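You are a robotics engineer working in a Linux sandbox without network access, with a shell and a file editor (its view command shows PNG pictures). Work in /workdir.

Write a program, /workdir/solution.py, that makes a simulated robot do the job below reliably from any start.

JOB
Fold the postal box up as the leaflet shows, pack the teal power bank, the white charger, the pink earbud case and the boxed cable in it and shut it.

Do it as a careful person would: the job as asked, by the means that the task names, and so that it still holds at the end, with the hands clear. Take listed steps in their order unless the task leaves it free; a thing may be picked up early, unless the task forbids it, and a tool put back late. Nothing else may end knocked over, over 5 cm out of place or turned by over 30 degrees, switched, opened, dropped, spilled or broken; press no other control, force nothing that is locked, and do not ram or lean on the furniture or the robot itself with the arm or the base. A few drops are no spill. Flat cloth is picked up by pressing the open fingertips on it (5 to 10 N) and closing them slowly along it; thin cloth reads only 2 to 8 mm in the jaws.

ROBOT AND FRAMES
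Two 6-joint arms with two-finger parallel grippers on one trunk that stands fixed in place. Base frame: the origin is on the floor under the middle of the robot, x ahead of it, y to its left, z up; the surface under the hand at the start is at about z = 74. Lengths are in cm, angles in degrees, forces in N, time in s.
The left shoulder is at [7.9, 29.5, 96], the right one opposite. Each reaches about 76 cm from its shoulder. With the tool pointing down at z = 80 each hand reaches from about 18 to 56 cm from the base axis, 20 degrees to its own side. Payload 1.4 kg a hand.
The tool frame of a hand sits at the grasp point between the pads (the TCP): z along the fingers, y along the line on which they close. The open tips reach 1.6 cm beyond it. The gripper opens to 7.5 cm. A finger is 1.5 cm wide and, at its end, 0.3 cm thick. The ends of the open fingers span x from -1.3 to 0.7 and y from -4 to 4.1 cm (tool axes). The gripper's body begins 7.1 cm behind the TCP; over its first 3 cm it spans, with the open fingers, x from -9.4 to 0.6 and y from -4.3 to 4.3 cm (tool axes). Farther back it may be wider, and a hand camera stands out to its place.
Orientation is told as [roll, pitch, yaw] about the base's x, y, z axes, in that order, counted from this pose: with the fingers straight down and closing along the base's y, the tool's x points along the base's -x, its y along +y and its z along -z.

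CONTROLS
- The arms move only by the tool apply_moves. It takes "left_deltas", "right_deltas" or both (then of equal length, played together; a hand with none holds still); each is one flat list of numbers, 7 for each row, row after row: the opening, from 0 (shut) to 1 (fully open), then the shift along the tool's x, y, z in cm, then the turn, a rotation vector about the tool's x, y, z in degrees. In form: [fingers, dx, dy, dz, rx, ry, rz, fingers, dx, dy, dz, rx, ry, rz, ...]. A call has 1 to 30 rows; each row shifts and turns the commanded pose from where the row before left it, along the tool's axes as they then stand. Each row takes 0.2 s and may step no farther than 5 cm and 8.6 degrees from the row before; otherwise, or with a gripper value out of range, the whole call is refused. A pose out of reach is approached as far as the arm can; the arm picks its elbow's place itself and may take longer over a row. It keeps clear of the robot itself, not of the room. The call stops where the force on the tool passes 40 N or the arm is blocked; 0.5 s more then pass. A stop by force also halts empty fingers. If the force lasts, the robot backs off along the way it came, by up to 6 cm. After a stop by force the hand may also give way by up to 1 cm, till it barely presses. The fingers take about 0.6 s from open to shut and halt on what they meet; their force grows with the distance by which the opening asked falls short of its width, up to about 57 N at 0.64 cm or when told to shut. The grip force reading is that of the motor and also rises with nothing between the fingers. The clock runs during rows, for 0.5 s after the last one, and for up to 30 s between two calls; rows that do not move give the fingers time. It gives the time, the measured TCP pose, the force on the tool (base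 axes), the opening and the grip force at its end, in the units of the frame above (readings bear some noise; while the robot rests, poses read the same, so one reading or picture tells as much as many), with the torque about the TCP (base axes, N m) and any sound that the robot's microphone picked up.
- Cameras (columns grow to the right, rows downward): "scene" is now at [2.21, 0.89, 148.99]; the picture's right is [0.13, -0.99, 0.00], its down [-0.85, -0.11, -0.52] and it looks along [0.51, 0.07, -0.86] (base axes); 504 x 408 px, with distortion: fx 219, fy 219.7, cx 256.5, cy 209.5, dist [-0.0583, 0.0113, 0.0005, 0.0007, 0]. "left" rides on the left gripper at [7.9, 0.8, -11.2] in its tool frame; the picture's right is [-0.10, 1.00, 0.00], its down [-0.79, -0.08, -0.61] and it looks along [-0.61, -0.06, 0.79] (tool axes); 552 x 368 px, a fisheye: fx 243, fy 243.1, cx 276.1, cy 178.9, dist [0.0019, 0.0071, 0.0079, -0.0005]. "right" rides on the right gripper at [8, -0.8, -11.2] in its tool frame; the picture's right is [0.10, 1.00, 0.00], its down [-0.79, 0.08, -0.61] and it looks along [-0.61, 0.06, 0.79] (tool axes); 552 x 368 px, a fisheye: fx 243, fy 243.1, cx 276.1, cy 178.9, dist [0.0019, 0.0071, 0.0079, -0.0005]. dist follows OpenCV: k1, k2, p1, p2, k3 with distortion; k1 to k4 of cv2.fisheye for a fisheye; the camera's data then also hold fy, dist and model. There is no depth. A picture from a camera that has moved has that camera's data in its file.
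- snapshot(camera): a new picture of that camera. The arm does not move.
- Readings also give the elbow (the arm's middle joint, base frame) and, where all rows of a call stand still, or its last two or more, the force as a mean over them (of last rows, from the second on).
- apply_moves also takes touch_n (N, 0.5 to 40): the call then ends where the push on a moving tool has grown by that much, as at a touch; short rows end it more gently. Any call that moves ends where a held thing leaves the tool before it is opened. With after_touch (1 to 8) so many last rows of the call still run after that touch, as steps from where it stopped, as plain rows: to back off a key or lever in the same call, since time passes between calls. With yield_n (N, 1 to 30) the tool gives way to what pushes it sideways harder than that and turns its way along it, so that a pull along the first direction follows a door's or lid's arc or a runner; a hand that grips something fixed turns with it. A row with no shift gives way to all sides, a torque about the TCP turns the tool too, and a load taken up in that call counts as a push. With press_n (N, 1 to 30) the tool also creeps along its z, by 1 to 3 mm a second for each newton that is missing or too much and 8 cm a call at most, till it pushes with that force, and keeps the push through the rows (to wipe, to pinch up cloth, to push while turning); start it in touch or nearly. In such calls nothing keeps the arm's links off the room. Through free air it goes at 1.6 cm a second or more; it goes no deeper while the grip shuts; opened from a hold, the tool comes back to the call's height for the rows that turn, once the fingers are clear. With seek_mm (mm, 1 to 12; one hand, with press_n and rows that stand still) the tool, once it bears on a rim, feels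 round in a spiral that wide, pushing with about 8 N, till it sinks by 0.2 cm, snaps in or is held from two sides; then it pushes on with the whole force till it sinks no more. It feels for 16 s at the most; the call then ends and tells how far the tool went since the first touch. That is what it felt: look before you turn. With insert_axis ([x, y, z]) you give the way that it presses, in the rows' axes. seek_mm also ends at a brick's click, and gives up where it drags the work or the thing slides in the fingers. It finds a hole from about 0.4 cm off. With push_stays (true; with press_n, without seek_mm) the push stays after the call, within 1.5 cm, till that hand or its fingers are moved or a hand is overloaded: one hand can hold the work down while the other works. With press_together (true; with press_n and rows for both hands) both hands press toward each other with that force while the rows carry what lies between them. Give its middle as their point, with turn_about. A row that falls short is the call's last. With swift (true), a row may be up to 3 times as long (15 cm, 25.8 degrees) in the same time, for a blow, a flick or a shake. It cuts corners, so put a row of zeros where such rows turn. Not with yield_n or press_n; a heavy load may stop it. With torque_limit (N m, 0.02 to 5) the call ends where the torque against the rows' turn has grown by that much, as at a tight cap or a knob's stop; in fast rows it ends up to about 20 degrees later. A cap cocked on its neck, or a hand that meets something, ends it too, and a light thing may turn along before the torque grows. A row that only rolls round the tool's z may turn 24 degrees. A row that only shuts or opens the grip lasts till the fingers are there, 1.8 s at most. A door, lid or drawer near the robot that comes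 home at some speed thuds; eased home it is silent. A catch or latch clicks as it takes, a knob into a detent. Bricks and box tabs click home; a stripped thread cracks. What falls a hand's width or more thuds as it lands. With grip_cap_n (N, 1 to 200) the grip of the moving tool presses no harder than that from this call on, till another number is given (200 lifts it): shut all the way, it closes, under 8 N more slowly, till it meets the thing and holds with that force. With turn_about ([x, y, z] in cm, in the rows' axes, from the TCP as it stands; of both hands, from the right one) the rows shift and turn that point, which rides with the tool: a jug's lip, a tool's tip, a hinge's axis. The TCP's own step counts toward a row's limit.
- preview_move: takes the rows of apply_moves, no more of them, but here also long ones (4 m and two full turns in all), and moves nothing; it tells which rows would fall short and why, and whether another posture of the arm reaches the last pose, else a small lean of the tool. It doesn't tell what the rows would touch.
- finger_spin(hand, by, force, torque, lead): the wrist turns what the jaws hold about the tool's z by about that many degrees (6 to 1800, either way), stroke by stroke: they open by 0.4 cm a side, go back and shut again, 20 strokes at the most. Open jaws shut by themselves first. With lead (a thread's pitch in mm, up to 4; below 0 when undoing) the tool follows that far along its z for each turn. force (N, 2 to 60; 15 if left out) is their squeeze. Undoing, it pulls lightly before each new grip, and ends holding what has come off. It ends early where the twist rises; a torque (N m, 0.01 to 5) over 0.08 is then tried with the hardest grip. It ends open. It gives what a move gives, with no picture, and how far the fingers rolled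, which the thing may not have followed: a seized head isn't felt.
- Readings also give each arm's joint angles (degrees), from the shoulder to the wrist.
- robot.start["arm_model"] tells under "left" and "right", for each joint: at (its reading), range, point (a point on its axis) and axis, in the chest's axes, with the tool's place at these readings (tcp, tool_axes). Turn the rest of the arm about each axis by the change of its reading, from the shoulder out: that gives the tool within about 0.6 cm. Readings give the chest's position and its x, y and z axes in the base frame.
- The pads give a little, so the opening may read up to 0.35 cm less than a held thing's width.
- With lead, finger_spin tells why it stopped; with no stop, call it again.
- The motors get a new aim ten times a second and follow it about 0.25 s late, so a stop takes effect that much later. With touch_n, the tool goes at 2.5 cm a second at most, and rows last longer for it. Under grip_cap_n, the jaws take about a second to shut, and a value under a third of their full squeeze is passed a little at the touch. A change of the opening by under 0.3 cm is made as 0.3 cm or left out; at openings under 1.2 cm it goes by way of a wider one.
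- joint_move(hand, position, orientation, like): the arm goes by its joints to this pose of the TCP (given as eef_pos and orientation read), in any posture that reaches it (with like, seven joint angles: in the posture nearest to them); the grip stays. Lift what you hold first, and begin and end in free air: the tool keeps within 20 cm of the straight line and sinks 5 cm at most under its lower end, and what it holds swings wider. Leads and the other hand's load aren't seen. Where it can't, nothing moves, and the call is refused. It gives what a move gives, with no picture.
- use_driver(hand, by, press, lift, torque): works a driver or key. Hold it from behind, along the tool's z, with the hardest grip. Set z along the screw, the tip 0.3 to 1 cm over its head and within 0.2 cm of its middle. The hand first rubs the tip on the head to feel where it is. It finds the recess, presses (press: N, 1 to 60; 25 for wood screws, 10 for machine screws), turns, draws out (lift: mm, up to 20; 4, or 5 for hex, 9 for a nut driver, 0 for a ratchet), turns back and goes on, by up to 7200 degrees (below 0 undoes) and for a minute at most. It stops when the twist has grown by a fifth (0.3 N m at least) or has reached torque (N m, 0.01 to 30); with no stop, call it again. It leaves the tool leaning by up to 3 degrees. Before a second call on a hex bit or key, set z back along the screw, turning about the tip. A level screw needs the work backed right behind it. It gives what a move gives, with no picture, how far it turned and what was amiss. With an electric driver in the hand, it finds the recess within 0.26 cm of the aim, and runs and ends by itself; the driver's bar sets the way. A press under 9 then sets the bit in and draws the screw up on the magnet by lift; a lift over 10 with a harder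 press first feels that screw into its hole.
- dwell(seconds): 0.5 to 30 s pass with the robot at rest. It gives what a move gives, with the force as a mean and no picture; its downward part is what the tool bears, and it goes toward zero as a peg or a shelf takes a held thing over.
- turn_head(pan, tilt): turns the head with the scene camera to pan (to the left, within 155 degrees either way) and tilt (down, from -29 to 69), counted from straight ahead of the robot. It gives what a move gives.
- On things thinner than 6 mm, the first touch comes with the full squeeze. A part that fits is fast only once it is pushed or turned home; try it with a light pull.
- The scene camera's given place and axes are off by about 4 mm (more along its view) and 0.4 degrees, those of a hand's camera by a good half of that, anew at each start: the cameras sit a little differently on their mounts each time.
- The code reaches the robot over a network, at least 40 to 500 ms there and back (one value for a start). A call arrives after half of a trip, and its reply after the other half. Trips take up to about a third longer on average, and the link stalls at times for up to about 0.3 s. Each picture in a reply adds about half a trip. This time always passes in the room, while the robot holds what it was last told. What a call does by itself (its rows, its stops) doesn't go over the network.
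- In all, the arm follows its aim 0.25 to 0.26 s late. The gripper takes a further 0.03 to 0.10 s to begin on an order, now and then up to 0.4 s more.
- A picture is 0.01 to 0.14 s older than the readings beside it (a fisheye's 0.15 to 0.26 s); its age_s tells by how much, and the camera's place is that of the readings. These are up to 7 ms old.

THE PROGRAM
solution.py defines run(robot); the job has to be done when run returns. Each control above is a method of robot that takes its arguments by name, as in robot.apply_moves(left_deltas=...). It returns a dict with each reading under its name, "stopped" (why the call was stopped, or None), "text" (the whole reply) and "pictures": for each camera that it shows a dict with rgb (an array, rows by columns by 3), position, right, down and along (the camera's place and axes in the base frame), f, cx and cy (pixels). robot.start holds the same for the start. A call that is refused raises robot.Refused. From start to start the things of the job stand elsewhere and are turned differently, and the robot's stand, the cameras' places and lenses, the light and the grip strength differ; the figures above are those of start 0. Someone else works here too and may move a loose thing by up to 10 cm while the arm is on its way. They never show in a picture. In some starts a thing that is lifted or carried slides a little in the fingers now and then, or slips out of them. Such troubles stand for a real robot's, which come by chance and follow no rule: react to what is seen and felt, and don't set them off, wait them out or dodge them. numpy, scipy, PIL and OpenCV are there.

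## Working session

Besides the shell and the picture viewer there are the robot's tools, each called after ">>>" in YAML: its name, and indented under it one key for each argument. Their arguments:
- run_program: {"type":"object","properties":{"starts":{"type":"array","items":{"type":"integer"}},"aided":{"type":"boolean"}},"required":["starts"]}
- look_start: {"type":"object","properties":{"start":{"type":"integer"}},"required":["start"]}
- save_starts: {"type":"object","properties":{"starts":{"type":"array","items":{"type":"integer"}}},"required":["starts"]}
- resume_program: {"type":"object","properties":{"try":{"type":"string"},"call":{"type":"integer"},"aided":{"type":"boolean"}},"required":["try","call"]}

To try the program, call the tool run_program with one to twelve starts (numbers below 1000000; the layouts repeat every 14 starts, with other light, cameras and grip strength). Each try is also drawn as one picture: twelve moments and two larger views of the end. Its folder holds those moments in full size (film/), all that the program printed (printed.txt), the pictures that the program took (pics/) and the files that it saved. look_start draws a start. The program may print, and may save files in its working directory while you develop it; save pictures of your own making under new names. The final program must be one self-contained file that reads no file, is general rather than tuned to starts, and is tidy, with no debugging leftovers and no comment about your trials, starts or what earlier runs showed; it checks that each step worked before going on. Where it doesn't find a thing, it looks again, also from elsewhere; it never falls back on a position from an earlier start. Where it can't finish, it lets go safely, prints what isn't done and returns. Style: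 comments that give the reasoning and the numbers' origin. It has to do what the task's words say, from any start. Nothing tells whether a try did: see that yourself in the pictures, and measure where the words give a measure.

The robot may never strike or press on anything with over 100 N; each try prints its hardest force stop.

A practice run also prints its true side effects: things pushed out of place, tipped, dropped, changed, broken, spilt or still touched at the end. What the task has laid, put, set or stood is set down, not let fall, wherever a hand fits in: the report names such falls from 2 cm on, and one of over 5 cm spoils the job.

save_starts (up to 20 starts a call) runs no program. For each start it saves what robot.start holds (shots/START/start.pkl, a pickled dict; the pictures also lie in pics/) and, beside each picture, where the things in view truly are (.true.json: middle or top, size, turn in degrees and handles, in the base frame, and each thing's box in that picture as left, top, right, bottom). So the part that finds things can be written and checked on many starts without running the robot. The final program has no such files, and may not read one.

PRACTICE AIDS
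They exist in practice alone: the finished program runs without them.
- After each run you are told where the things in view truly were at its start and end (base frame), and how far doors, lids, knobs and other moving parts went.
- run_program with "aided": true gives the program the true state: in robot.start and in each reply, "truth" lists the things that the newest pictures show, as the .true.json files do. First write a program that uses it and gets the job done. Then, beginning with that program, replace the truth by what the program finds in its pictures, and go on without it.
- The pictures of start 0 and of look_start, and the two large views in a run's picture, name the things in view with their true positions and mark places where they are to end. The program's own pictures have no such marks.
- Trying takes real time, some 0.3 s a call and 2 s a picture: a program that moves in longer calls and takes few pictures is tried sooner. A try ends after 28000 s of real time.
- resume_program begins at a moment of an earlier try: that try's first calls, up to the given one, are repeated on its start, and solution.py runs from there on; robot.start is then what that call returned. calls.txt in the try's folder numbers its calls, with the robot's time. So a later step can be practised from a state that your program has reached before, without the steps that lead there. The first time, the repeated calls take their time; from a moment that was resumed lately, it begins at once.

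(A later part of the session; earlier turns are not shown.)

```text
truly, at the end (base frame, cm): postal box middle [39.6, -15.1, 74.1], turned 178.0 degrees; teal power bank middle [60.9, 16.0, 75.7], turned 163.0 degrees; postal box inside top [39.6, -15.3, 74.3], turned 178.0 degrees; white charger middle [53.3, 18.3, 75.7], turned 163.0 degrees; pink earbud case middle [46.2, 20.6, 75.7], turned 163.0 degrees; boxed cable middle [38.6, 23.0, 75.6], turned 163.0 degrees; postal box right side middle [30.4, -14.8, 76.6], turned to 89.4 degrees (shut 90.0, open 0.0); postal box right back ear middle [30.1, -25.8, 76.5], turned to 0.0 degrees (shut 90.0, open 0.0); postal box inner wall middle [40.0, -1.5, 77.9], turned to 70.3 degrees (shut 90.0, open 0.0); postal box wall top middle [40.0, -1.4, 75.4], turned to 15.3 degrees (shut 90.0, open 0.0); postal box right front ear middle [33.6, -6.4, 76.6], turned to 86.1 degrees (shut 90.0, open 0.0); postal box back wall middle [39.3, -26.2, 74.2], turned to 0.1 degrees (shut 90.0, open 0.0); postal box front wall middle [40.0, -4.1, 74.7], turned to 12.6 degrees (shut 90.0, open 0.0); postal box left front ear middle [46.6, -6.7, 77.1], turned to 85.0 degrees (shut 90.0, open 0.0); postal box right lid wing middle [28.4, -36.7, 74.2], turned to 1.3 degrees (shut 90.0, open 0.0); postal box left side middle [49.2, -15.4, 76.5], turned to 78.4 degrees (shut 90.0, open 0.0)
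truly, parts that move: postal box right side turns from 90 (shut) to 0 (open) degrees: 0 at the start, 0 to 133.4 on the way, 89.4 at the end; postal box right front ear turns from 90 (shut) to 0 (open) degrees: -0 at the start, -0.3 to 169.3 on the way, 86.1 at the end; postal box right back ear turns from 90 (shut) to 0 (open) degrees: 0 at the start, -0.1 to 0.1 on the way, 0 at the end; postal box front wall turns from 90 (shut) to 0 (open) degrees: -0 at the start, -2.8 to 91.1 on the way, 12.6 at the end; postal box wall top turns from 90 (shut) to 0 (open) degrees: -0 at the start, -2.3 to 96.6 on the way, 15.3 at the end; postal box back wall turns from 90 (shut) to 0 (open) degrees: -0 at the start, -1.1 to 2.5 on the way, 0.1 at the end; postal box inner wall turns from 90 (shut) to 0 (open) degrees: 0 at the start, 0 to 153.7 on the way, 70.3 at the end; postal box right lid wing turns from 90 (shut) to 0 (open) degrees: 0 at the start, 0 to 2.9 on the way, 1.3 at the end

[ns@7] 4/6 8/9 9/10 10/12 41/39 70/74 75/77 
[fs@238] 5/5 12/12 29/25 39/35 75/76 77/78 
[bring@401] p 
[nfe@418] 52/51,74 90/87,70 
[bring@446] 
[ffe@453] 53/51,78 89/88,76 
[bring@482] p 
[front@494] clicks 0 52/52,50,38 
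[bring@556] 
[front@559] clicks 0 48/52,16,66 
[bring@609] 
[front@612] STOP roll_front w 1 (left hand): force 46 N  STOP seat_tabs w 6 (left hand): force 43 N  STOP seat_tabs w 6 (left hand): force 42 N  STOP seat_tabs  18 (left hand): force 42 N  STOP seat_tabs w 3 (left hand): force 49 N  clicks 0 15/13,15,64 Setback: the front wall does not lock

[bring@699] 
[front@702] Setback: the front wall has stayed down

[bring@740] 
[front@743] STOP raise_front  5 (right hand): force 40 N  Setback: the front wall has stayed down
END 770 13,0,-0?,0?,1,0?

start 24: the program ran to its end; ended at 832 s after 656 calls; force stops 13, the hardest at 58 N; side effects: return box inner is still touched; return box right side is still touched; picture: runs/104_start24/film.png
truly, at the start (base frame, cm): postal box middle [50.4, -7.2, 74.1], turned -177.0 degrees; teal power bank middle [38.2, 33.2, 75.7], turned -29.0 degrees; postal box inside top [50.5, -7.4, 74.3], turned -177.0 degrees; white charger middle [45.3, 29.4, 75.7], turned -29.0 degrees; pink earbud case middle [51.8, 25.8, 75.7], turned -29.0 degrees; boxed cable middle [58.8, 22.0, 75.6], turned -29.0 degrees; postal box right side middle [38.9, -7.8, 74.1], turned to 0.0 degrees (shut 90.0, open 0.0); postal box right front ear middle [38.3, 3.4, 74.1], turned to -0.0 degrees (shut 90.0, open 0.0); postal box right back ear middle [39.5, -18.8, 74.1], turned to 0.0 degrees (shut 90.0, open 0.0); work tray middle [48.4, 27.2, 74.3], turned -29.0 degrees; postal box front wall middle [49.8, 3.9, 74.1], turned to -0.0 degrees (shut 90.0, open 0.0); postal box wall top middle [49.7, 6.6, 74.1], turned to -0.0 degrees (shut 90.0, open 0.0); postal box inner wall middle [49.5, 9.3, 74.1], turned to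 0.0 degrees (shut 90.0, open 0.0); postal box back wall middle [51.1, -18.3, 74.1], turned to -0.0 degrees (shut 90.0, open 0.0); postal box right lid wing middle [41.1, -29.7, 74.1], turned to 0.0 degrees (shut 90.0, open 0.0); postal box left side middle [62.0, -6.6, 74.1], turned to 0.0 degrees (shut 90.0, open 0.0)
truly, at the end (base frame, cm): postal box middle [39.4, -14.4, 74.1], turned 179.0 degrees; teal power bank middle [38.2, 33.2, 75.7], turned -29.0 degrees; postal box inside top [39.4, -14.6, 74.3], turned 179.0 degrees; white charger middle [45.3, 29.4, 75.7], turned -29.0 degrees; pink earbud case middle [51.8, 25.8, 75.7], turned -29.0 degrees; boxed cable middle [58.8, 22.0, 75.6], turned -29.0 degrees; postal box inner wall middle [39.4, -8.9, 78.8], turned to 1.3 degrees (shut 90.0, open 0.0); postal box right side middle [30.3, -14.3, 76.6], turned to 91.6 degrees (shut 90.0, open 0.0); postal box wall top middle [39.5, -6.2, 78.9], turned to 91.0 degrees (shut 90.0, open 0.0); postal box front wall middle [39.5, -5.8, 76.6], turned to 90.8 degrees (shut 90.0, open 0.0); postal box right front ear middle [33.3, -6.4, 76.5], turned to 97.3 degrees (shut 90.0, open 0.0); postal box right back ear middle [30.1, -25.3, 76.5], turned to -0.9 degrees (shut 90.0, open 0.0); postal box left front ear middle [46.2, -8.0, 76.5], turned to 129.0 degrees (shut 90.0, open 0.0); postal box back wall middle [39.2, -25.5, 74.2], turned to 0.0 degrees (shut 90.0, open 0.0); postal box left side middle [48.4, -14.5, 76.6], turned to 91.6 degrees (shut 90.0, open 0.0); postal box right lid wing middle [28.6, -36.2, 74.2], turned to 0.0 degrees (shut 90.0, open 0.0)
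truly, parts that move: postal box right side turns from 90 (shut) to 0 (open) degrees: 0 at the start, 0 to 135.2 on the way, 91.6 at the end; postal box right front ear turns from 90 (shut) to 0 (open) degrees: -0 at the start, -1.6 to 169.2 on the way, 97.3 at the end; postal box right back ear turns from 90 (shut) to 0 (open) degrees: 0 at the start, -1.6 to 0.2 on the way, -0.9 at the end; postal box front wall turns from 90 (shut) to 0 (open) degrees: -0 at the start, -0.7 to 91.5 on the way, 90.8 at the end; postal box wall top turns from 90 (shut) to 0 (open) degrees: -0 at the start, -0.4 to 101.1 on the way, 91 at the end; postal box inner wall turns from 90 (shut) to 0 (open) degrees: 0 at the start, -0.7 to 13.2 on the way, 1.3 at the end; postal box back wall turns from 90 (shut) to 0 (open) degrees: -0 at the start, -1.4 to 2.2 on the way, 0 at the end; postal box right lid wing turns from 90 (shut) to 0 (open) degrees: 0 at the start, 0 to 0 on the way, 0 at the end

[ns@7] 8/10 9/11 12/13 35/35 60/62 74/75 77/78 
[fs@216] 6/5 15/14 24/22 36/32 70/69 76/75 77/76 
[bring@410] p 
[nfe@427] 52/51,73 94/90,72 
[bring@455] p 
[ffe@471] 52/51,75 89/89,69 
[bring@499] p 
[front@511] STOP roll_front w 1 (left hand): force 46 N  STOP seat_tabs w 5 (left hand): force 53 N  STOP seat_tabs w 5 (left hand): force 48 N  STOP seat_tabs  11 (left hand): force 42 N  STOP seat_tabs w 3 (left hand): force 45 N  clicks 0 52/52,55,1 
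[bring@574] 
[front@577] STOP roll_front w 1 (left hand): force 45 N  STOP seat_tabs w 5 (left hand): force 49 N  STOP seat_tabs w 5 (left hand): force 46 N  STOP seat_tabs  14 (left hand): force 45 N  STOP seat_tabs w 3 (left hand): force 58 N  clicks 0 53/52,58,1 
[bring@626] 
[front@629] STOP roll_front w 1 (left hand): force 42 N  STOP seat_tabs w 6 (left hand): force 47 N  STOP seat_tabs w 6 (left hand): force 46 N

start 25: the program ran to its end; ended at 1527 s after 1039 calls; force stops 5, the hardest at 55 N; side effects: none; picture: runs/104_start25/film.png
truly, at the start (base frame, cm): postal box middle [52.5, -20.7, 74.1], turned 173.0 degrees; teal power bank middle [68.8, 9.2, 75.7], turned 178.0 degrees; postal box inside top [52.4, -20.8, 74.3], turned 173.0 degrees; white charger middle [60.8, 9.4, 75.7], turned 178.0 degrees; pink earbud case middle [53.5, 9.8, 75.7], turned 178.0 degrees; boxed cable middle [45.5, 10.1, 75.6], turned 178.0 degrees; postal box right front ear middle [42.5, -8.0, 74.1], turned to -0.0 degrees (shut 90.0, open 0.0); postal box right side middle [41.0, -19.2, 74.1], turned to 0.0 degrees (shut 90.0, open 0.0); postal box right back ear middle [39.6, -30.1, 74.1], turned to 0.0 degrees (shut 90.0, open 0.0); postal box front wall middle [53.9, -9.7, 74.1], turned to -0.0 degrees (shut 90.0, open 0.0); postal box wall top middle [54.3, -7.0, 74.1], turned to -0.0 degrees (shut 90.0, open 0.0); postal box inner wall middle [54.6, -4.3, 74.1], turned to 0.0 degrees (shut 90.0, open 0.0); postal box back wall middle [51.0, -31.6, 74.1], turned to -0.0 degrees (shut 90.0, open 0.0); postal box right lid wing middle [39.1, -41.0, 74.1], turned to 0.0 degrees (shut 90.0, open 0.0); work tray middle [57.1, 10.1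, 74.3], turned 178.0 degrees; postal box left front ear middle [65.4, -11.0, 74.1], turned to -0.0 degrees (shut 90.0, open 0.0)
truly, at the end (base frame, cm): postal box middle [40.6, -12.9, 74.2], turned -176.0 degrees; teal power bank middle [68.8, 9.2, 75.7], turned 178.0 degrees; postal box inside top [40.6, -13.1, 74.3], turned -176.0 degrees; white charger middle [60.8, 9.4, 75.7], turned 178.0 degrees; pink earbud case middle [53.5, 9.8, 75.7], turned 178.0 degrees; boxed cable middle [45.5, 10.1, 75.6], turned 178.0 degrees; postal box right side middle [30.7, -13.6, 76.4], turned to 70.9 degrees (shut 90.0, open 0.0); postal box right back ear middle [31.4, -24.6, 76.4], turned to -0.6 degrees (shut 90.0, open 0.0); postal box right front ear middle [32.9, -4.9, 77.4], turned to 86.1 degrees (shut 90.0, open 0.0); postal box back wall middle [41.3, -24.0, 74.2], turned to -0.0 degrees (shut 90.0, open 0.0); postal box front wall middle [39.9, -2.0, 74.7], turned to 14.3 degrees (shut 90.0, open 0.0); postal box inner wall middle [39.8, 0.3, 78.0], turned to 68.1 degrees (shut 90.0, open 0.0); postal box wall top middle [39.7, 0.6, 75.5], turned to 21.2 degrees (shut 90.0, open 0.0); postal box right lid wing middle [31.5, -35.5, 74.2], turned to 1.2 degrees (shut 90.0, open 0.0); postal box left front ear middle [46.8, -4.2, 77.1], turned to 89.3 degrees (shut 90.0, open 0.0); postal box left side middle [50.2, -12.3, 76.5], turned to 78.9 degrees (shut 90.0, open 0.0)
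truly, parts that move: postal box right front ear turns from 90 (shut) to 0 (open) degrees: -0 at the start, -2.1 to 168.9 on the way, 86.1 at the end; postal box right side turns from 90 (shut) to 0 (open) degrees: 0 at the start, 0 to 135.4 on the way, 70.9 at the end; postal box right back ear turns from 90 (shut) to 0 (open) degrees: 0 at the start, -2.1 to 0.2 on the way, -0.6 at the end; postal box front wall turns from 90 (shut) to 0 (open) degrees: -0 at the start, -0.4 to 91 on the way, 14.3 at the end; postal box wall top turns from 90 (shut) to 0 (open) degrees: -0 at the start, -1.1 to 70.6 on the way, 21.2 at the end; postal box inner wall turns from 90 (shut) to 0 (open) degrees: 0 at the start, 0 to 131.4 on the way, 68.1 at the end; postal box back wall turns from 90 (shut) to 0 (open) degrees: -0 at the start, -1.4 to 2.5 on the way, -0 at the end; postal box right lid wing turns from 90 (shut) to 0 (open) degrees: 0 at the start, 0 to 2 on the way, 1.2 at the end

[ns@7] 14/14 15/17 39/38 72/74 77/79 
[fs@181] 7/6 17/15 33/31 45/44 73/75 78/79 
[bring@332] p 
[nfe@350] 53/51,74 93/90,74 
[bring@377] 
[ffe@384] 53/51,79 90/89,76 
[bring@413] p 
[front@425] clicks 0 52/52,40,64 
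[bring@489] p 
[front@501] clicks 0 52/52,40,70 
[bring@551] 
[front@554] STOP seat_tabs  10 (left hand): force 42 N  clicks 0 51/52,25,76 Setback: the front wall does not lock

[bring@613] p 
[front@625] clicks 0 51/52,27,76 
[bring@675] STOP take_side  3 (right hand): force 40 N  p p 
[front@698] clicks 0 48/52,13,76 
[bring@747] p 
[front@759] clicks 0 51/52,26,76 Setback: the front wall does not lock

[bring@818] p 
[front@830] clicks 0 39/41,28,76 
[bring@878] STOP take_side  3 (right hand): force 51 N  STOP take_side  2 (right hand): force 42 N  STOP place  4 (right hand): force 55 N  p p 
[front@901] clicks 0 40/41,28,76 
[bring@950] p 
[front@962] clicks 0 8/14,21,68 Setback: the front wall does not lock
END 1039 14,-0,0?,0?,1,0?

start 26: the program ran to its end; ended at 1068 s after 871 calls; force stops 0; side effects: return box inner is still touched; picture: runs/104_start26/film.png
truly, at the start (base frame, cm): postal box middle [47.2, -18.1, 74.1], turned -168.0 degrees; teal power bank middle [64.5, 9.5, 75.7], turned 160.0 degrees; postal box inside top [47.2, -18.3, 74.3], turned -168.0 degrees; white charger middle [57.0, 12.1, 75.7], turned 160.0 degrees; pink earbud case middle [50.0, 14.7, 75.7], turned 160.0 degrees; boxed cable middle [42.5, 17.4, 75.6], turned 160.0 degrees; postal box right front ear middle [33.6, -9.5, 74.1], turned to -0.0 degrees (shut 90.0, open 0.0); postal box right side middle [35.9, -20.5, 74.1], turned to 0.0 degrees (shut 90.0, open 0.0); postal box front wall middle [44.9, -7.3, 74.1], turned to -0.0 degrees (shut 90.0, open 0.0); postal box wall top middle [44.4, -4.6, 74.1], turned to -0.0 degrees (shut 90.0, open 0.0); postal box inner wall middle [43.8, -2.0, 74.1], turned to -0.0 degrees (shut 90.0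, open 0.0); postal box right back ear middle [38.2, -31.3, 74.1], turned to 0.0 degrees (shut 90.0, open 0.0); postal box left front ear middle [56.2, -4.8, 74.1], turned to -0.0 degrees (shut 90.0, open 0.0); postal box back wall middle [49.5, -29.0, 74.1], turned to -0.0 degrees (shut 90.0, open 0.0); postal box left side middle [58.5, -15.8, 74.1], turned to 0.0 degrees (shut 90.0, open 0.0); work tray middle [53.5, 13.9, 74.3], turned 160.0 degrees
truly, at the end (base frame, cm): postal box middle [39.9, -23.2, 74.2], turned -176.0 degrees; teal power bank middle [64.5, 9.5, 75.7], turned 160.0 degrees; postal box inside top [39.9, -23.4, 74.3], turned -176.0 degrees; white charger middle [57.0, 12.1, 75.7], turned 160.0 degrees; pink earbud case middle [50.0, 14.7, 75.7], turned 160.0 degrees; boxed cable middle [42.5, 17.4, 75.6], turned 160.0 degrees; postal box inner wall middle [38.6, -6.8, 74.1], turned to 0.6 degrees (shut 90.0, open 0.0); postal box wall top middle [38.8, -9.5, 74.1], turned to -0.5 degrees (shut 90.0, open 0.0); postal box left front ear middle [47.9, -12.0, 77.2], turned to 39.0 degrees (shut 90.0, open 0.0); postal box front wall middle [39.0, -12.2, 74.2], turned to -0.0 degrees (shut 90.0, open 0.0); postal box right front ear middle [32.4, -15.4, 77.2], turned to 89.2 degrees (shut 90.0, open 0.0); postal box left side middle [50.3, -22.4, 76.2], turned to 57.7 degrees (shut 90.0, open 0.0); postal box right side middle [30.2, -24.0, 76.5], turned to 75.9 degrees (shut 90.0, open 0.0); postal box left back ear middle [51.1, -33.4, 76.2], turned to 0.1 degrees (shut 90.0, open 0.0); postal box back wall middle [40.8, -34.3, 74.2], turned to 0.0 degrees (shut 90.0, open 0.0); work tray middle [53.5, 13.9, 74.3], turned 160.0 degrees
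truly, parts that move: postal box right front ear turns from 90 (shut) to 0 (open) degrees: -0 at the start, -1.4 to 168.9 on the way, 89.2 at the end; postal box right side turns from 90 (shut) to 0 (open) degrees: 0 at the start, 0 to 135 on the way, 75.9 at the end; postal box front wall turns from 90 (shut) to 0 (open) degrees: -0 at the start, -3.4 to 1.3 on the way, -0 at the end; postal box wall top turns from 90 (shut) to 0 (open) degrees: -0 at the start, -0.5 to 2.9 on the way, -0.5 at the end; postal box inner wall turns from 90 (shut) to 0 (open) degrees: -0 at the start, -0.1 to 4.1 on the way, 0.6 at the end; postal box right back ear turns from 90 (shut) to 0 (open) degrees: 0 at the start, -1.4 to 0.1 on the way, -0.9 at the end; postal box left front ear turns from 90 (shut) to 0 (open) degrees: -0 at the start, -0.6 to 99.2 on the way, 39 at the end; postal box back wall turns from 90 (shut) to 0 (open) degrees: -0 at the start, -1.6 to 0.3 on the way, 0 at the end

[ns@7] 2/3 4/5 8/10 9/11 17/20 32/33 65/66 74/75 77/78 
[fs@261] 3/2 5/4 6/5 5/4 6/4 8/7 6/5 9/7 7/6 10/8 10/8 12/9 15/11 25/19 Setback: the far side does not stay bent

[fs@695] 37/32 71/69 75/72 
[bring@787] p 
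[nfe@803] 52/51,76 92/89,76 
[bring@829] 
[ffe@836] STOP twist right hand OOR: row 7  52/51,72 STOP travel right hand OOR: row 19 STOP settle right hand OOR: row 1  STOP hem right hand OOR: row 1  STOP hem right hand OOR: row 2  STOP hem right hand OOR: row 2  STOP hem right hand OOR: row 1  STOP hem right hand OOR: row 1  39/39,46 STOP travel right hand OOR: row 5  STOP settle right hand OOR: row 1  STOP hem right hand OOR: row 1  STOP hem right hand OOR: row 1  STOP hem right hand OOR: row 1

start 27: the program ran to its end; ended at 1181 s after 894 calls; force stops 7, the hardest at 46 N; side effects: return box right side is still touched; picture: runs/104_start27/film.png
truly, at the start (base frame, cm): postal box middle [36.2, -5.5, 74.1], turned -178.0 degrees; teal power bank middle [59.1, 18.7, 75.7], turned 155.0 degrees; postal box inside top [36.2, -5.7, 74.3], turned -178.0 degrees; white charger middle [51.8, 22.0, 75.7], turned 155.0 degrees; pink earbud case middle [45.1, 25.3, 75.7], turned 155.0 degrees; boxed cable middle [37.9, 28.7, 75.6], turned 155.0 degrees; postal box right side middle [24.6, -5.9, 74.1], turned to 0.0 degrees (shut 90.0, open 0.0); postal box inner wall middle [35.6, 11.0, 74.1], turned to 0.0 degrees (shut 90.0, open 0.0); postal box right back ear middle [25.0, -16.9, 74.1], turned to 0.0 degrees (shut 90.0, open 0.0); postal box right front ear middle [24.2, 5.3, 74.1], turned to -0.0 degrees (shut 90.0, open 0.0); postal box wall top middle [35.6, 8.3, 74.1], turned to -0.0 degrees (shut 90.0, open 0.0); work tray middle [48.6, 24.1, 74.3], turned 155.0 degrees; postal box back wall middle [36.6, -16.6, 74.1], turned to -0.0 degrees (shut 90.0, open 0.0); postal box front wall middle [35.7, 5.6, 74.1], turned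 to -0.0 degrees (shut 90.0, open 0.0); postal box left side middle [47.7, -5.1, 74.1], turned to 0.0 degrees (shut 90.0, open 0.0); postal box right lid wing middle [26.4, -27.8, 74.1], turned to 0.0 degrees (shut 90.0, open 0.0)
truly, at the end (base frame, cm): postal box middle [41.8, -13.6, 74.2], turned -178.0 degrees; teal power bank middle [59.1, 18.7, 75.7], turned 155.0 degrees; postal box inside top [41.9, -13.8, 74.3], turned -178.0 degrees; white charger middle [51.8, 22.0, 75.7], turned 155.0 degrees; pink earbud case middle [45.1, 25.3, 75.7], turned 155.0 degrees; boxed cable middle [37.9, 28.7, 75.6], turned 155.0 degrees; postal box right side middle [32.7, -14.0, 76.6], turned to 90.3 degrees (shut 90.0, open 0.0); postal box right back ear middle [33.1, -25.0, 76.6], turned to -0.1 degrees (shut 90.0, open 0.0); postal box inner wall middle [41.3, 0.6, 77.9], turned to 58.4 degrees (shut 90.0, open 0.0); postal box wall top middle [41.4, 0.0, 75.5], turned to 9.0 degrees (shut 90.0, open 0.0); postal box right front ear middle [35.3, -5.4, 76.5], turned to 86.5 degrees (shut 90.0, open 0.0); postal box back wall middle [42.2, -24.7, 74.2], turned to -0.4 degrees (shut 90.0, open 0.0); postal box front wall middle [41.5, -2.6, 74.7], turned to 14.3 degrees (shut 90.0, open 0.0); postal box left front ear middle [48.6, -4.9, 77.3], turned to 85.8 degrees (shut 90.0, open 0.0); postal box left side middle [51.7, -13.3, 76.5], turned to 73.9 degrees (shut 90.0, open 0.0); postal box right lid wing middle [32.1, -35.9, 74.2], turned to 1.2 degrees (shut 90.0, open 0.0)
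truly, parts that move: postal box right side turns from 90 (shut) to 0 (open) degrees: 0 at the start, 0 to 134.1 on the way, 90.3 at the end; postal box inner wall turns from 90 (shut) to 0 (open) degrees: 0 at the start, -0.1 to 121.1 on the way, 58.4 at the end; postal box right back ear turns from 90 (shut) to 0 (open) degrees: 0 at the start, -0.2 to 0.5 on the way, -0.1 at the end; postal box right front ear turns from 90 (shut) to 0 (open) degrees: -0 at the start, -0.2 to 169.4 on the way, 86.5 at the end; postal box wall top turns from 90 (shut) to 0 (open) degrees: -0 at the start, -4.1 to 70.5 on the way, 9 at the end; postal box back wall turns from 90 (shut) to 0 (open) degrees: -0 at the start, -1.5 to 2.4 on the way, -0.4 at the end; postal box front wall turns from 90 (shut) to 0 (open) degrees: -0 at the start, -0 to 91.3 on the way, 14.3 at the end; postal box left side turns from 90 (shut) to 0 (open) degrees: 0 at the start, 0 to 127.9 on the way, 73.9 at the end

[ns@7] STOP drag  8 (right hand): force 40 N  3/4 4/5 6/6 18/20 35/35 70/71 75/76 76/78 
[fs@227] 1/1 1/1 1/1 6/6 22/20 STOP bear  1 (right hand): force 40 N  27/25 39/36 70/69 73/74 
[bring@489] p 
[nfe@505] 52/51,75 93/90,74 
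[bring@532] p 
[ffe@548] STOP twist right hand OOR: row 8  53/51,74 STOP travel right hand OOR: row 10 STOP settle right hand OOR: row 1  89/86,74 
[bring@576] p 
[front@590] clicks 0 51/52,39,62 
[bring@655] 
[front@658] clicks 0 47/51,11,72 
[bring@706] p 
[front@718] STOP roll_front w 1 (left hand): force 46 N  STOP seat_tabs w 7 (left hand): force 45 N  STOP seat_tabs w 7 (left hand): force 42 N  STOP seat_tabs  23 (left hand): force 43 N  STOP seat_tabs w 4 (left hand): force 43 N  clicks 0 12/14,10,62 Setback: the front wall does not lock

[bring@804] p 
[front@816] Setback: the front wall has stayed down

[bring@854] p 
[front@866] Setback: the front wall has stayed down
END 894 14,-0,0?,0?,1,0?
```

```bash
cd /workdir; cat src/m_fold.py
```

```text
    # ------------------------------------------------------------ the front wall

    def finger(self, hand, blank, point, lean, opening, which=0, force=(0, 0, 0), pitch=0.):
        """A pose with the jaws along the box and the fingers leaning toward its front by `lean`,
        such that a fingertip (`which`: -1 the back one, 1 the front one) is at a point of the box."""
        R = blank.axes() @ straddle(Y, 1, lean, -pitch)
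        tip = blank.world(point)
        return (*pushing(hand, tip - R @ [0, which * opening / 2, TIP], R, tip, blank.axes() @ force), opening)

    def bring(self, x, y, yaw):
        stage(self, 'bring')  #D
        x, y = self.spot(x, y, yaw)
        self.inspect('near side')
        for _ in range(3):
            if np.hypot(x - self.blank.x, y - self.blank.y) < 1.5 and abs(yaw - self.blank.yaw) < 3:
                return
            self.place(x, y, yaw)
            self.inspect('near side')
            brief('p')  #D

    def fold_front_ears(self):
        """An ear that isn't square would catch on the rising wall and spread its side."""
        for end, spot in (('near', (5, 16.5)), ('far', (-5, 16.5))):
            if self.blank.bent[end + ' front ear'] < 82:
                self.bring(40, -23, 3)
                foot = self.hold('left', spot, -50)
                self.fold_in(end + ' front ear', 82, 100, gap=1.15, steady={end + ' side': 89})
                foot.rise(7)
                self.park('left')

    def at_front(self, ahead, z, lean, opening, press=0, which=-1):
        """The left hand, leaning away from the box, with a fingertip `ahead` of the front wall's foot."""
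        return self.finger('left', self.blank, [-2.5, FRONT + ahead, z], -lean, opening, which, (0, 0, -press), 7)

    def raise_front(self, grip):
        """The right hand lifts the blank so that the left jaws get round the inner wall. As a
        loose slot they keep the three panels in line while they swing them up."""
        def slot(angle, radius=7., opening=0.9):
            return self.at_front(radius * cos(angle), CARD / 2 + radius * sin(angle), 90 - angle, opening, which=0)

        self.arms.move({'right': [grip(self.blank, 4.5)]}, step=1.5)
        lag = self.arms.settle('left', *self.at_front(12.5, 2, 60, 5, which=1))
        p, R, _ = self.at_front(7.9, 1.3, 60, 5, which=1)
        self.arms.move({'left': [(p + lag, R, 5)]}, step=1)
        state(self, 'under')  #D
        self.arms.move({'right': [grip(self.blank, 0), grip(self.blank, -0.2, angle=91)]}, step=1.5)
        self.arms.move({'left': [slot(30)]}, still=3)
        state(self, 'held')  #D
        self.arms.move({'left': [slot(angle) for angle in range(40, 91, 10)]}, step=1, still=2)
        state(self, 'up')  #D
        self.arms.move({'left': [slot(angle) for angle in range(80, 49, -10)] + [slot(50, 9, 3), slot(50, 13, 3)]}, step=1.5)
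        self.blank.bent['front wall'] = 40.

    def seat_tabs(self):
        """With the left jaws astride the rolled wall, bring its tabs into the floor's slots. A pinch
        carries them there; they drop in as the jaws let go while bearing down, and click under
        a push from above."""
        at = self.at_front
        self.arms.clicks = 0
        self.arms.move({'left': [at(-2.2, 1.2, 2, 2.4)]}, step=1, still=2)
        self.arms.move({'left': [at(-1.6, 1.4, 2, 1.8)]}, step=1, still=2)
        for opening in (0.5, 0.65, 0.3):
            self.arms.move({'left': [at(-0.35, 1.9, 2, opening, which=0), at(-0.35, 1, 2, opening, 16, 0)]}, step=0.3)
            state(self, 'pinched')  #D
            self.arms.move({'left': [at(-0.35, 0.9, 2, 2.6, 10, 0)]}, still=2)
            self.arms.move({'left': [at(-0.35, 6.5, 2, 2.6, which=0)]}, step=2)
            state(self, 'let go')  #D
            if not self.arms.clicks:
                self.arms.move({'left': [at(-0.5, 6.5, 5, 0)]}, still=2)
                self.arms.move({'left': [at(-0.5, 4.9, 5, 0, 14), at(-0.5, 6.5, 5, 0)]}, step=0.5)
                state(self, 'press')  #D
            if self.arms.clicks:
                return
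            self.arms.move({'left': [at(-0.35, 6.5, 2, 2.6, which=0)]}, still=2)
            if self.arms.move({'left': [at(-0.35, 2, 2, 2.6, which=0)]}, step=1, touch_n=15):
                return      # the wall has sprung open

    def roll_front(self):
        """The left hand rolls the wall's inner half over the ears, pinches the two halves together
        and presses the tabs into the floor, while the right hand holds the near side upright."""
        at = self.at_front
        self.arms.travel('left', *at(7, 10, 30, SPAN), self.clearance())
        self.align()
        self.arms.move({'left': [at(13, 9, 55, 5)]})
        grip = self.take_side(lean=28, v=-3)
        if self.blank.bent['front wall'] < 25:
            self.raise_front(grip)
        self.arms.move({'right': [grip(self.blank, -0.2, angle=91)]}, step=1.5)
        self.arms.move({'left': [at(9, 10, 40, SPAN)]})
        self.blank.bent['near side'] = 90.
        self.align({'front wall': 15, 'wall top': 4, 'inner wall': 4, 'near side': 5, 'far side': 4})
        state(self, 'looked')  #D
        bent = self.blank.bent
        if bent['front wall'] < 25:
            raise Trouble('the front wall has stayed down')
        self.arms.settle('left', *at(9, 6, 58, 4.3))
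        if bent['wall top'] + bent['inner wall'] < 88:
            # one finger stands the wall up while the other leans on its top
            path = [at(8.8 * cos(a), 8.8 * sin(a), lean, 4.3) for a, lean in ((42, 58), (55, 53), (70, 48))] + [at(1.5, 9.1, 45, 4.3)]
            self.arms.move({'left': path}, step=1)
            self.arms.move({'left': [at(*point, 45, 4.3) for point in ((0, 9.2), (-1.5, 8.9), (-2.8, 8.1), (-3.5, 6.9), (-3.4, 5.9))]}, step=0.7)
        else:
            # rolled before, it is hooked already: stand it up between wide jaws, then close them on it
            self.arms.move({'left': [at(ahead, z, 45, SPAN, which=1) for ahead, z in ((10, 3), (5, 2.2), (0.3, 3.2))] + [at(-3.4, 5.9, 45, 4.3)]}, step=1)
        state(self, 'hooked')  #D
        steps = ((-3, 5.2, 27, 3.8), (-3.1, 4.2, 15, 3.5), (-3.1, 3.2, 5, 3.5), (-3.1, 2, 2, 3.5), (-3.1, 1.2, 2, 3.5))
        for step in steps:
            self.arms.move({'left': [at(*step, 8)]}, step=1)
        state(self, 'down')  #D
        self.seat_tabs()
        self.arms.move({'left': [at(0, 9, 8, SPAN, which=0)]})
        self.release_side(grip)
        self.align({'front wall': 5, 'wall top': 7, 'inner wall': 7, 'near side': 4, 'far side': 4}, [LOCKED, *UNLOCKED])
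        self.arms.move({'left': [at(7, 10, 30, SPAN)]})
        brief('clicks', self.arms.clicks, f"{self.blank.bent['front wall']:.0f}/" + tell('front wall', 'wall top', 'inner wall'))  #D

    def fold_front(self):
        for _ in range(3):
            self.bring(40, -14, 1)
            stage(self, 'front')  #D
            self.roll_front()
            if self.blank.bent['front wall'] > 85 and self.blank.bent['inner wall'] > 85:
                self.blank.bent.update(LOCKED)
                return
            self.park('left')
        raise Trouble('the front wall does not lock')

    # ------------------------------------------------------------ carrying the box

    def take_front(self, u, pitch):
        """The left hand pinches the rolled wall, to steady and to carry the box."""
        def at(z, opening):
            return self.finger('left', self.blank, [u, FRONT - 0.35, z], 0, opening, pitch=pitch)

        self.arms.travel('left', *self.at_front(7, 10, 30, SPAN))
        self.look('left')
        self.arms.move({'left': [at(7, 3.5)]})
        self.arms.move({'left': [at(2, 3.5)]}, step=1.5)
        self.arms.move({'left': [at(2, 0)]}, still=3)
        if not self.has_front():
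            raise Trouble('the left hand has missed the front wall')
        p, R, _ = at(2, 0)
        self.taken, self.grip, self.held = (u, pitch), (self.blank.local(p), self.blank.axes().T @ R), self.blank

    def has_front(self):
        """Whether the left jaws hold the wall, which is three layers of card thick."""
        return 0.3 < self.arms.get('left', 'gripper_width') < 1.4

    def release_front(self):
        if self.held:
            if self.held.tilt:
                self.carry(self.held.x, self.held.y, self.held.yaw)
            self.blank = Blank(self.held.x, self.held.y, self.held.yaw, self.blank.bent)
            self.taken = self.held = None
            self.arms.shift('left', 0, 3., still=2)
            self.arms.shift('left', 6 * Z, step=2)

    def carried(self, blank, rise=0.):
        """The pose in which the left hand, which has the front wall, holds the box as `blank`."""
        return blank.world(self.grip[0]) + rise * Z, blank.axes() @ self.grip[1], 0

    def carry(self, x, y, yaw, tilt=0.):
        """Move, turn and tip the box by its front wall."""
        goal = Blank(x, y, yaw, self.blank.bent, tilt)
        self.arms.move({'left': [self.carried(self.held, 0.4), self.carried(goal, 0.4), self.carried(goal)]}, step=1.5, angle=3, still=2)
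        self.blank = self.held = goal

    def present(self, way, x, y, yaw, tilt=0.):
        """Have the left hand hold the box this `way`, at a place where the right one can work on it."""
        place = (*self.spot(x, y, yaw), yaw, tilt)
        if self.taken != way or not self.has_front():
            self.park('right')
            self.release_front()
            self.take_front(*way)
        away = np.abs(np.subtract(place, (self.held.x, self.held.y, self.held.yaw, self.held.tilt))).max()
        if away > 4:
            self.park('right')
        if away > 1:
            self.carry(*place)
        if not self.has_front():
            raise Trouble('the box has slipped from the left hand')

    def fold_in(self, name, enough, peak, presented=None, gap=None, steady=None):
        """Fold a flap till it stays at `enough` degrees: by twisting it to `peak` and, if it has
        a `gap`, by hemming it."""
        stage(self, name)  #D
        for _ in range(5):
            if self.blank.bent[name] >= enough:
                return
            if presented:
                self.present(*presented)
            if gap is None or self.blank.bent[name] < 36:
                self.twist(name, peak, steady)
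                peak += 10 * (self.blank.bent[name] > 20)
            else:
                self.hem(name, gap)
                gap = max(gap - 0.35, 0)
            brief(f"{self.blank.bent[name]:.0f}/{tell(name, *[PANELS[name][0]] * ('front' in name))}")  #D
        if self.blank.bent[name] < enough:
            raise Trouble(f'the {name} does not stay in')

    # ------------------------------------------------------------ the back wall and the lid

    def behind(self, blank, angle, lean=45., opening=0., radius=18.):
        """The right hand with its front fingertip on a circle round the back wall's foot."""
        return self.finger('right', blank, [0, BACK - radius * cos(angle), radius * sin(angle)], lean, opening, 1, pitch=26)

    def raise_back(self):
        """The left hand tips the box so that the lid rises off the table; the right one gets
        under it and pushes the back wall upright. The finger keeps its distance from the hinge,
        for it would catch in the tuck flap's crease and buckle the lid if it slid."""
        stage(self, 'back')  #D
        self.present(MIDDLE, 41, -12, 0)
        self.look_at_lid()
        blank, held = Blank(self.blank.x, self.blank.y, self.blank.yaw), self.held
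        self.arms.travel('right', *self.behind(blank, 10, 55, radius=27.5), self.clearance())
        self.arms.move({'left': [self.carried(Blank(held.x, held.y, held.yaw, tilt=12))]}, angle=3, still=2)
        self.arms.move({'right': [self.behind(blank, 3, 55, radius=radius) for radius in (27.5, 22.5)]}, step=1.5)
        lidstate(self, 'under')  #D
        self.arms.move({'left': [self.carried(held)], 'right': [self.behind(blank, 15, 55, radius=22.7)]}, step=1.5, angle=3)
        arc = [self.behind(blank, angle, np.interp(angle, [45, 80], [55, 45]), radius=22.7) for angle in range(28, 109, 10)]
        self.arms.move({'right': arc}, step=2, still=2)
        lidstate(self, 'up')  #D
        self.arms.move({'right': arc[::-1] + [self.behind(blank, 25, 55, radius=26)]}, step=2.5)
        self.blank.bent.update({'back wall': 35., 'lid': 7.})
        self.look_at_lid()
        brief(f"{self.blank.bent['back wall']:.0f},{self.blank.bent['lid']:.0f}/{tell('back wall', 'lid')}")  #D

    def look_at_lid(self):
        """Look at the open lid and the box from behind and above."""
        p, R, _ = self.finger('right', self.blank, [0, -22, 0], 0, SPAN)
        self.arms.travel('right', *self.arms.raised('right', p, R, self.clearance() + 2), SPAN, self.clearance())
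        self.look('right', {'back wall': 12, 'lid': 5})

    def slope(self):
        """How steeply the lid's end stands over the back wall's foot, seen from behind."""
        back, lid = self.blank.bent['back wall'], self.blank.bent['lid']
        return back + np.degrees(np.arctan2(16.3 * sin(lid), 4.8 + 16.3 * cos(lid)))

    def on_lid(self, slope, along=5.5, ahead=0., lean=45, push=0):
        """The right hand astride the lid's hinge, with its front fingertip on the lid."""
        point = [0, BACK + ahead + along * cos(slope) - 0.14 * sin(slope), HIGH + along * sin(slope) + 0.14]
        return self.finger('right', self.blank, point, lean, SPAN, 1, (0, 0, -push), np.interp(slope, [30, 70], [0, 20]))

    def swing_lid(self):
        """The right hand swings the lid over, against the left one as a stop. It ends with one
        finger on the lid and the other behind the back wall, so that the box can't slide."""
        blank = self.blank
        self.arms.travel('left', *self.finger('left', blank, [0, 12, 9], -35, SPAN))
        self.align()
        self.arms.move({'left': [self.finger('left', blank, point, -55, 0) for point in ([0, 12, 5], [0, 9.4, 3])]}, step=2)
        low = np.clip(self.slope() - 20, 5, 60)
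        self.arms.travel('right', *self.behind(blank, low, 55, radius=27), self.clearance())
        self.arms.move({'right': [self.behind(blank, a, np.interp(a, [30, 60], [55, 45]), SPAN * (a > 50)) for a in np.linspace(low, 100, 9)]}, step=2)
        lidstate(self, 'over')  #D
        self.arms.move({'right': [self.on_lid(72, 12), self.on_lid(72), self.on_lid(55), self.on_lid(40)]}, step=1.5)
        self.arms.move({'left': [self.finger('left', blank, point, lean, 0) for point, lean in (([0, 13, 4], -55), ([0, 13, 11], -40))]}, step=2)

    def tuck_in(self):
        """While the right hand lowers the lid, the left one bends the tuck flap in behind the
        front wall. Gives whether it is there."""
        def guide(v, z, lag=0., opening=0.):
            p, R, _ = self.finger('left', self.blank, [0, v, z], -35, 0)
            return p + lag, R, opening

        sag = self.arms.settle('right', *self.on_lid(25, ahead=0.3))
        self.arms.move({'left': [guide(14, 11, opening=SPAN)]}, step=2.5)
        self.blank.bent.update({'back wall': 90., 'lid': 64., 'tuck': 55.})
        self.align({'back wall': 3, 'lid': 8, 'tuck': 14})
        lidstate(self, 'low')  #D
        if abs(self.blank.bent['back wall'] + self.blank.bent['lid'] - 155) > 14:
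            raise Trouble('the lid does not come down')
        self.arms.move({'left': [guide(13, 12)]}, still=2)
        lag = self.arms.settle('left', *guide(10.5, 12))
        self.arms.move({'left': [guide(9, 10.2, lag), guide(7.5, 9, lag)]}, step=0.5)
        lag = self.arms.settle('left', *guide(6.2, 8.5), lag)
        lidstate(self, 'bent')  #D
        for slope, v, z in ((19, 6.4, 7.7), (13, 6.7, 6.6), (8, 6.9, 5.8)):
            p, R, opening = self.on_lid(slope, ahead=0.3, lean=min(45, 37 + slope / 2))
            self.arms.move({'left': [guide(v, z, lag)], 'right': [(p + sag, R, opening)]}, step=0.4)
            lidstate(self, slope)  #D
        # the lid comes to rest on the left finger, and follows it down as it slides out
        self.arms.settle('right', *self.on_lid(1, lean=37), sag)
        lidstate(self, 'on finger')  #D
        self.arms.move({'left': [guide(7.7, 5.7, lag), guide(9.5, 6.2, lag)]}, step=0.4)
        self.arms.move({'left': [guide(14, 9), guide(16, 9, opening=SPAN)]}, step=2)
        self.blank.bent.update({'lid': 85., 'tuck': 80.})
        self.align({'lid': 8, 'tuck': 25})
        lidstate(self, 'left off')  #D
        # inside it stands at about 90 degrees; on the wall or outside, at 66 or less
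        return self.blank.bent['tuck'] > 76

    def press_lid(self):
        """Press the lid home, take the hand away, and give how far the lid then stands open."""
        self.arms.move({'right': [self.on_lid(2, lean=35), self.on_lid(-2, lean=30, push=15)]}, step=0.4, still=3)
        lidstate(self, 'pressed')  #D
        self.arms.move({'right': [self.on_lid(2, lean=30), self.on_lid(20, lean=30), self.on_lid(70, 9, -3, 30)]}, step=1)
        self.blank.bent.update({'back wall': 88., 'lid': 88., 'tuck': 85.})
        self.look('left', {'back wall': 4, 'lid': 14, 'tuck': 25})
        lidstate(self, 'off')  #D
        return 180 - self.blank.bent['back wall'] - self.blank.bent['lid']

    def shut(self):
        stage(self, 'shut')  #D
        self.park('left')
        self.look_at_lid()
        if self.slope() < 20:
            self.raise_back()
            self.set_down()
            self.look_at_lid()
        self.swing_lid()
        if not any(self.tuck_in() for _ in range(3)):
            self.arms.move({'right': [self.on_lid(40), self.on_lid(70, 9, -3, 30)]}, step=1.5)
            self.blank.bent.update(SPRUNG)
            raise Trouble('the tuck flap does not go in')
        for _ in range(3):
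            ajar = self.press_lid()
            brief(f"ajar {ajar:.0f},{self.blank.bent['tuck']:.0f}/{tell('back wall', 'lid', 'tuck')}")  #D
            if ajar > 14:
                self.blank.bent.update(SPRUNG)
                break
            if ajar < 3:
                return
            self.arms.move({'right': [self.on_lid(20, lean=30), self.on_lid(ajar + 2, lean=35)]}, step=1)
        raise Trouble('the lid does not stay shut')
```

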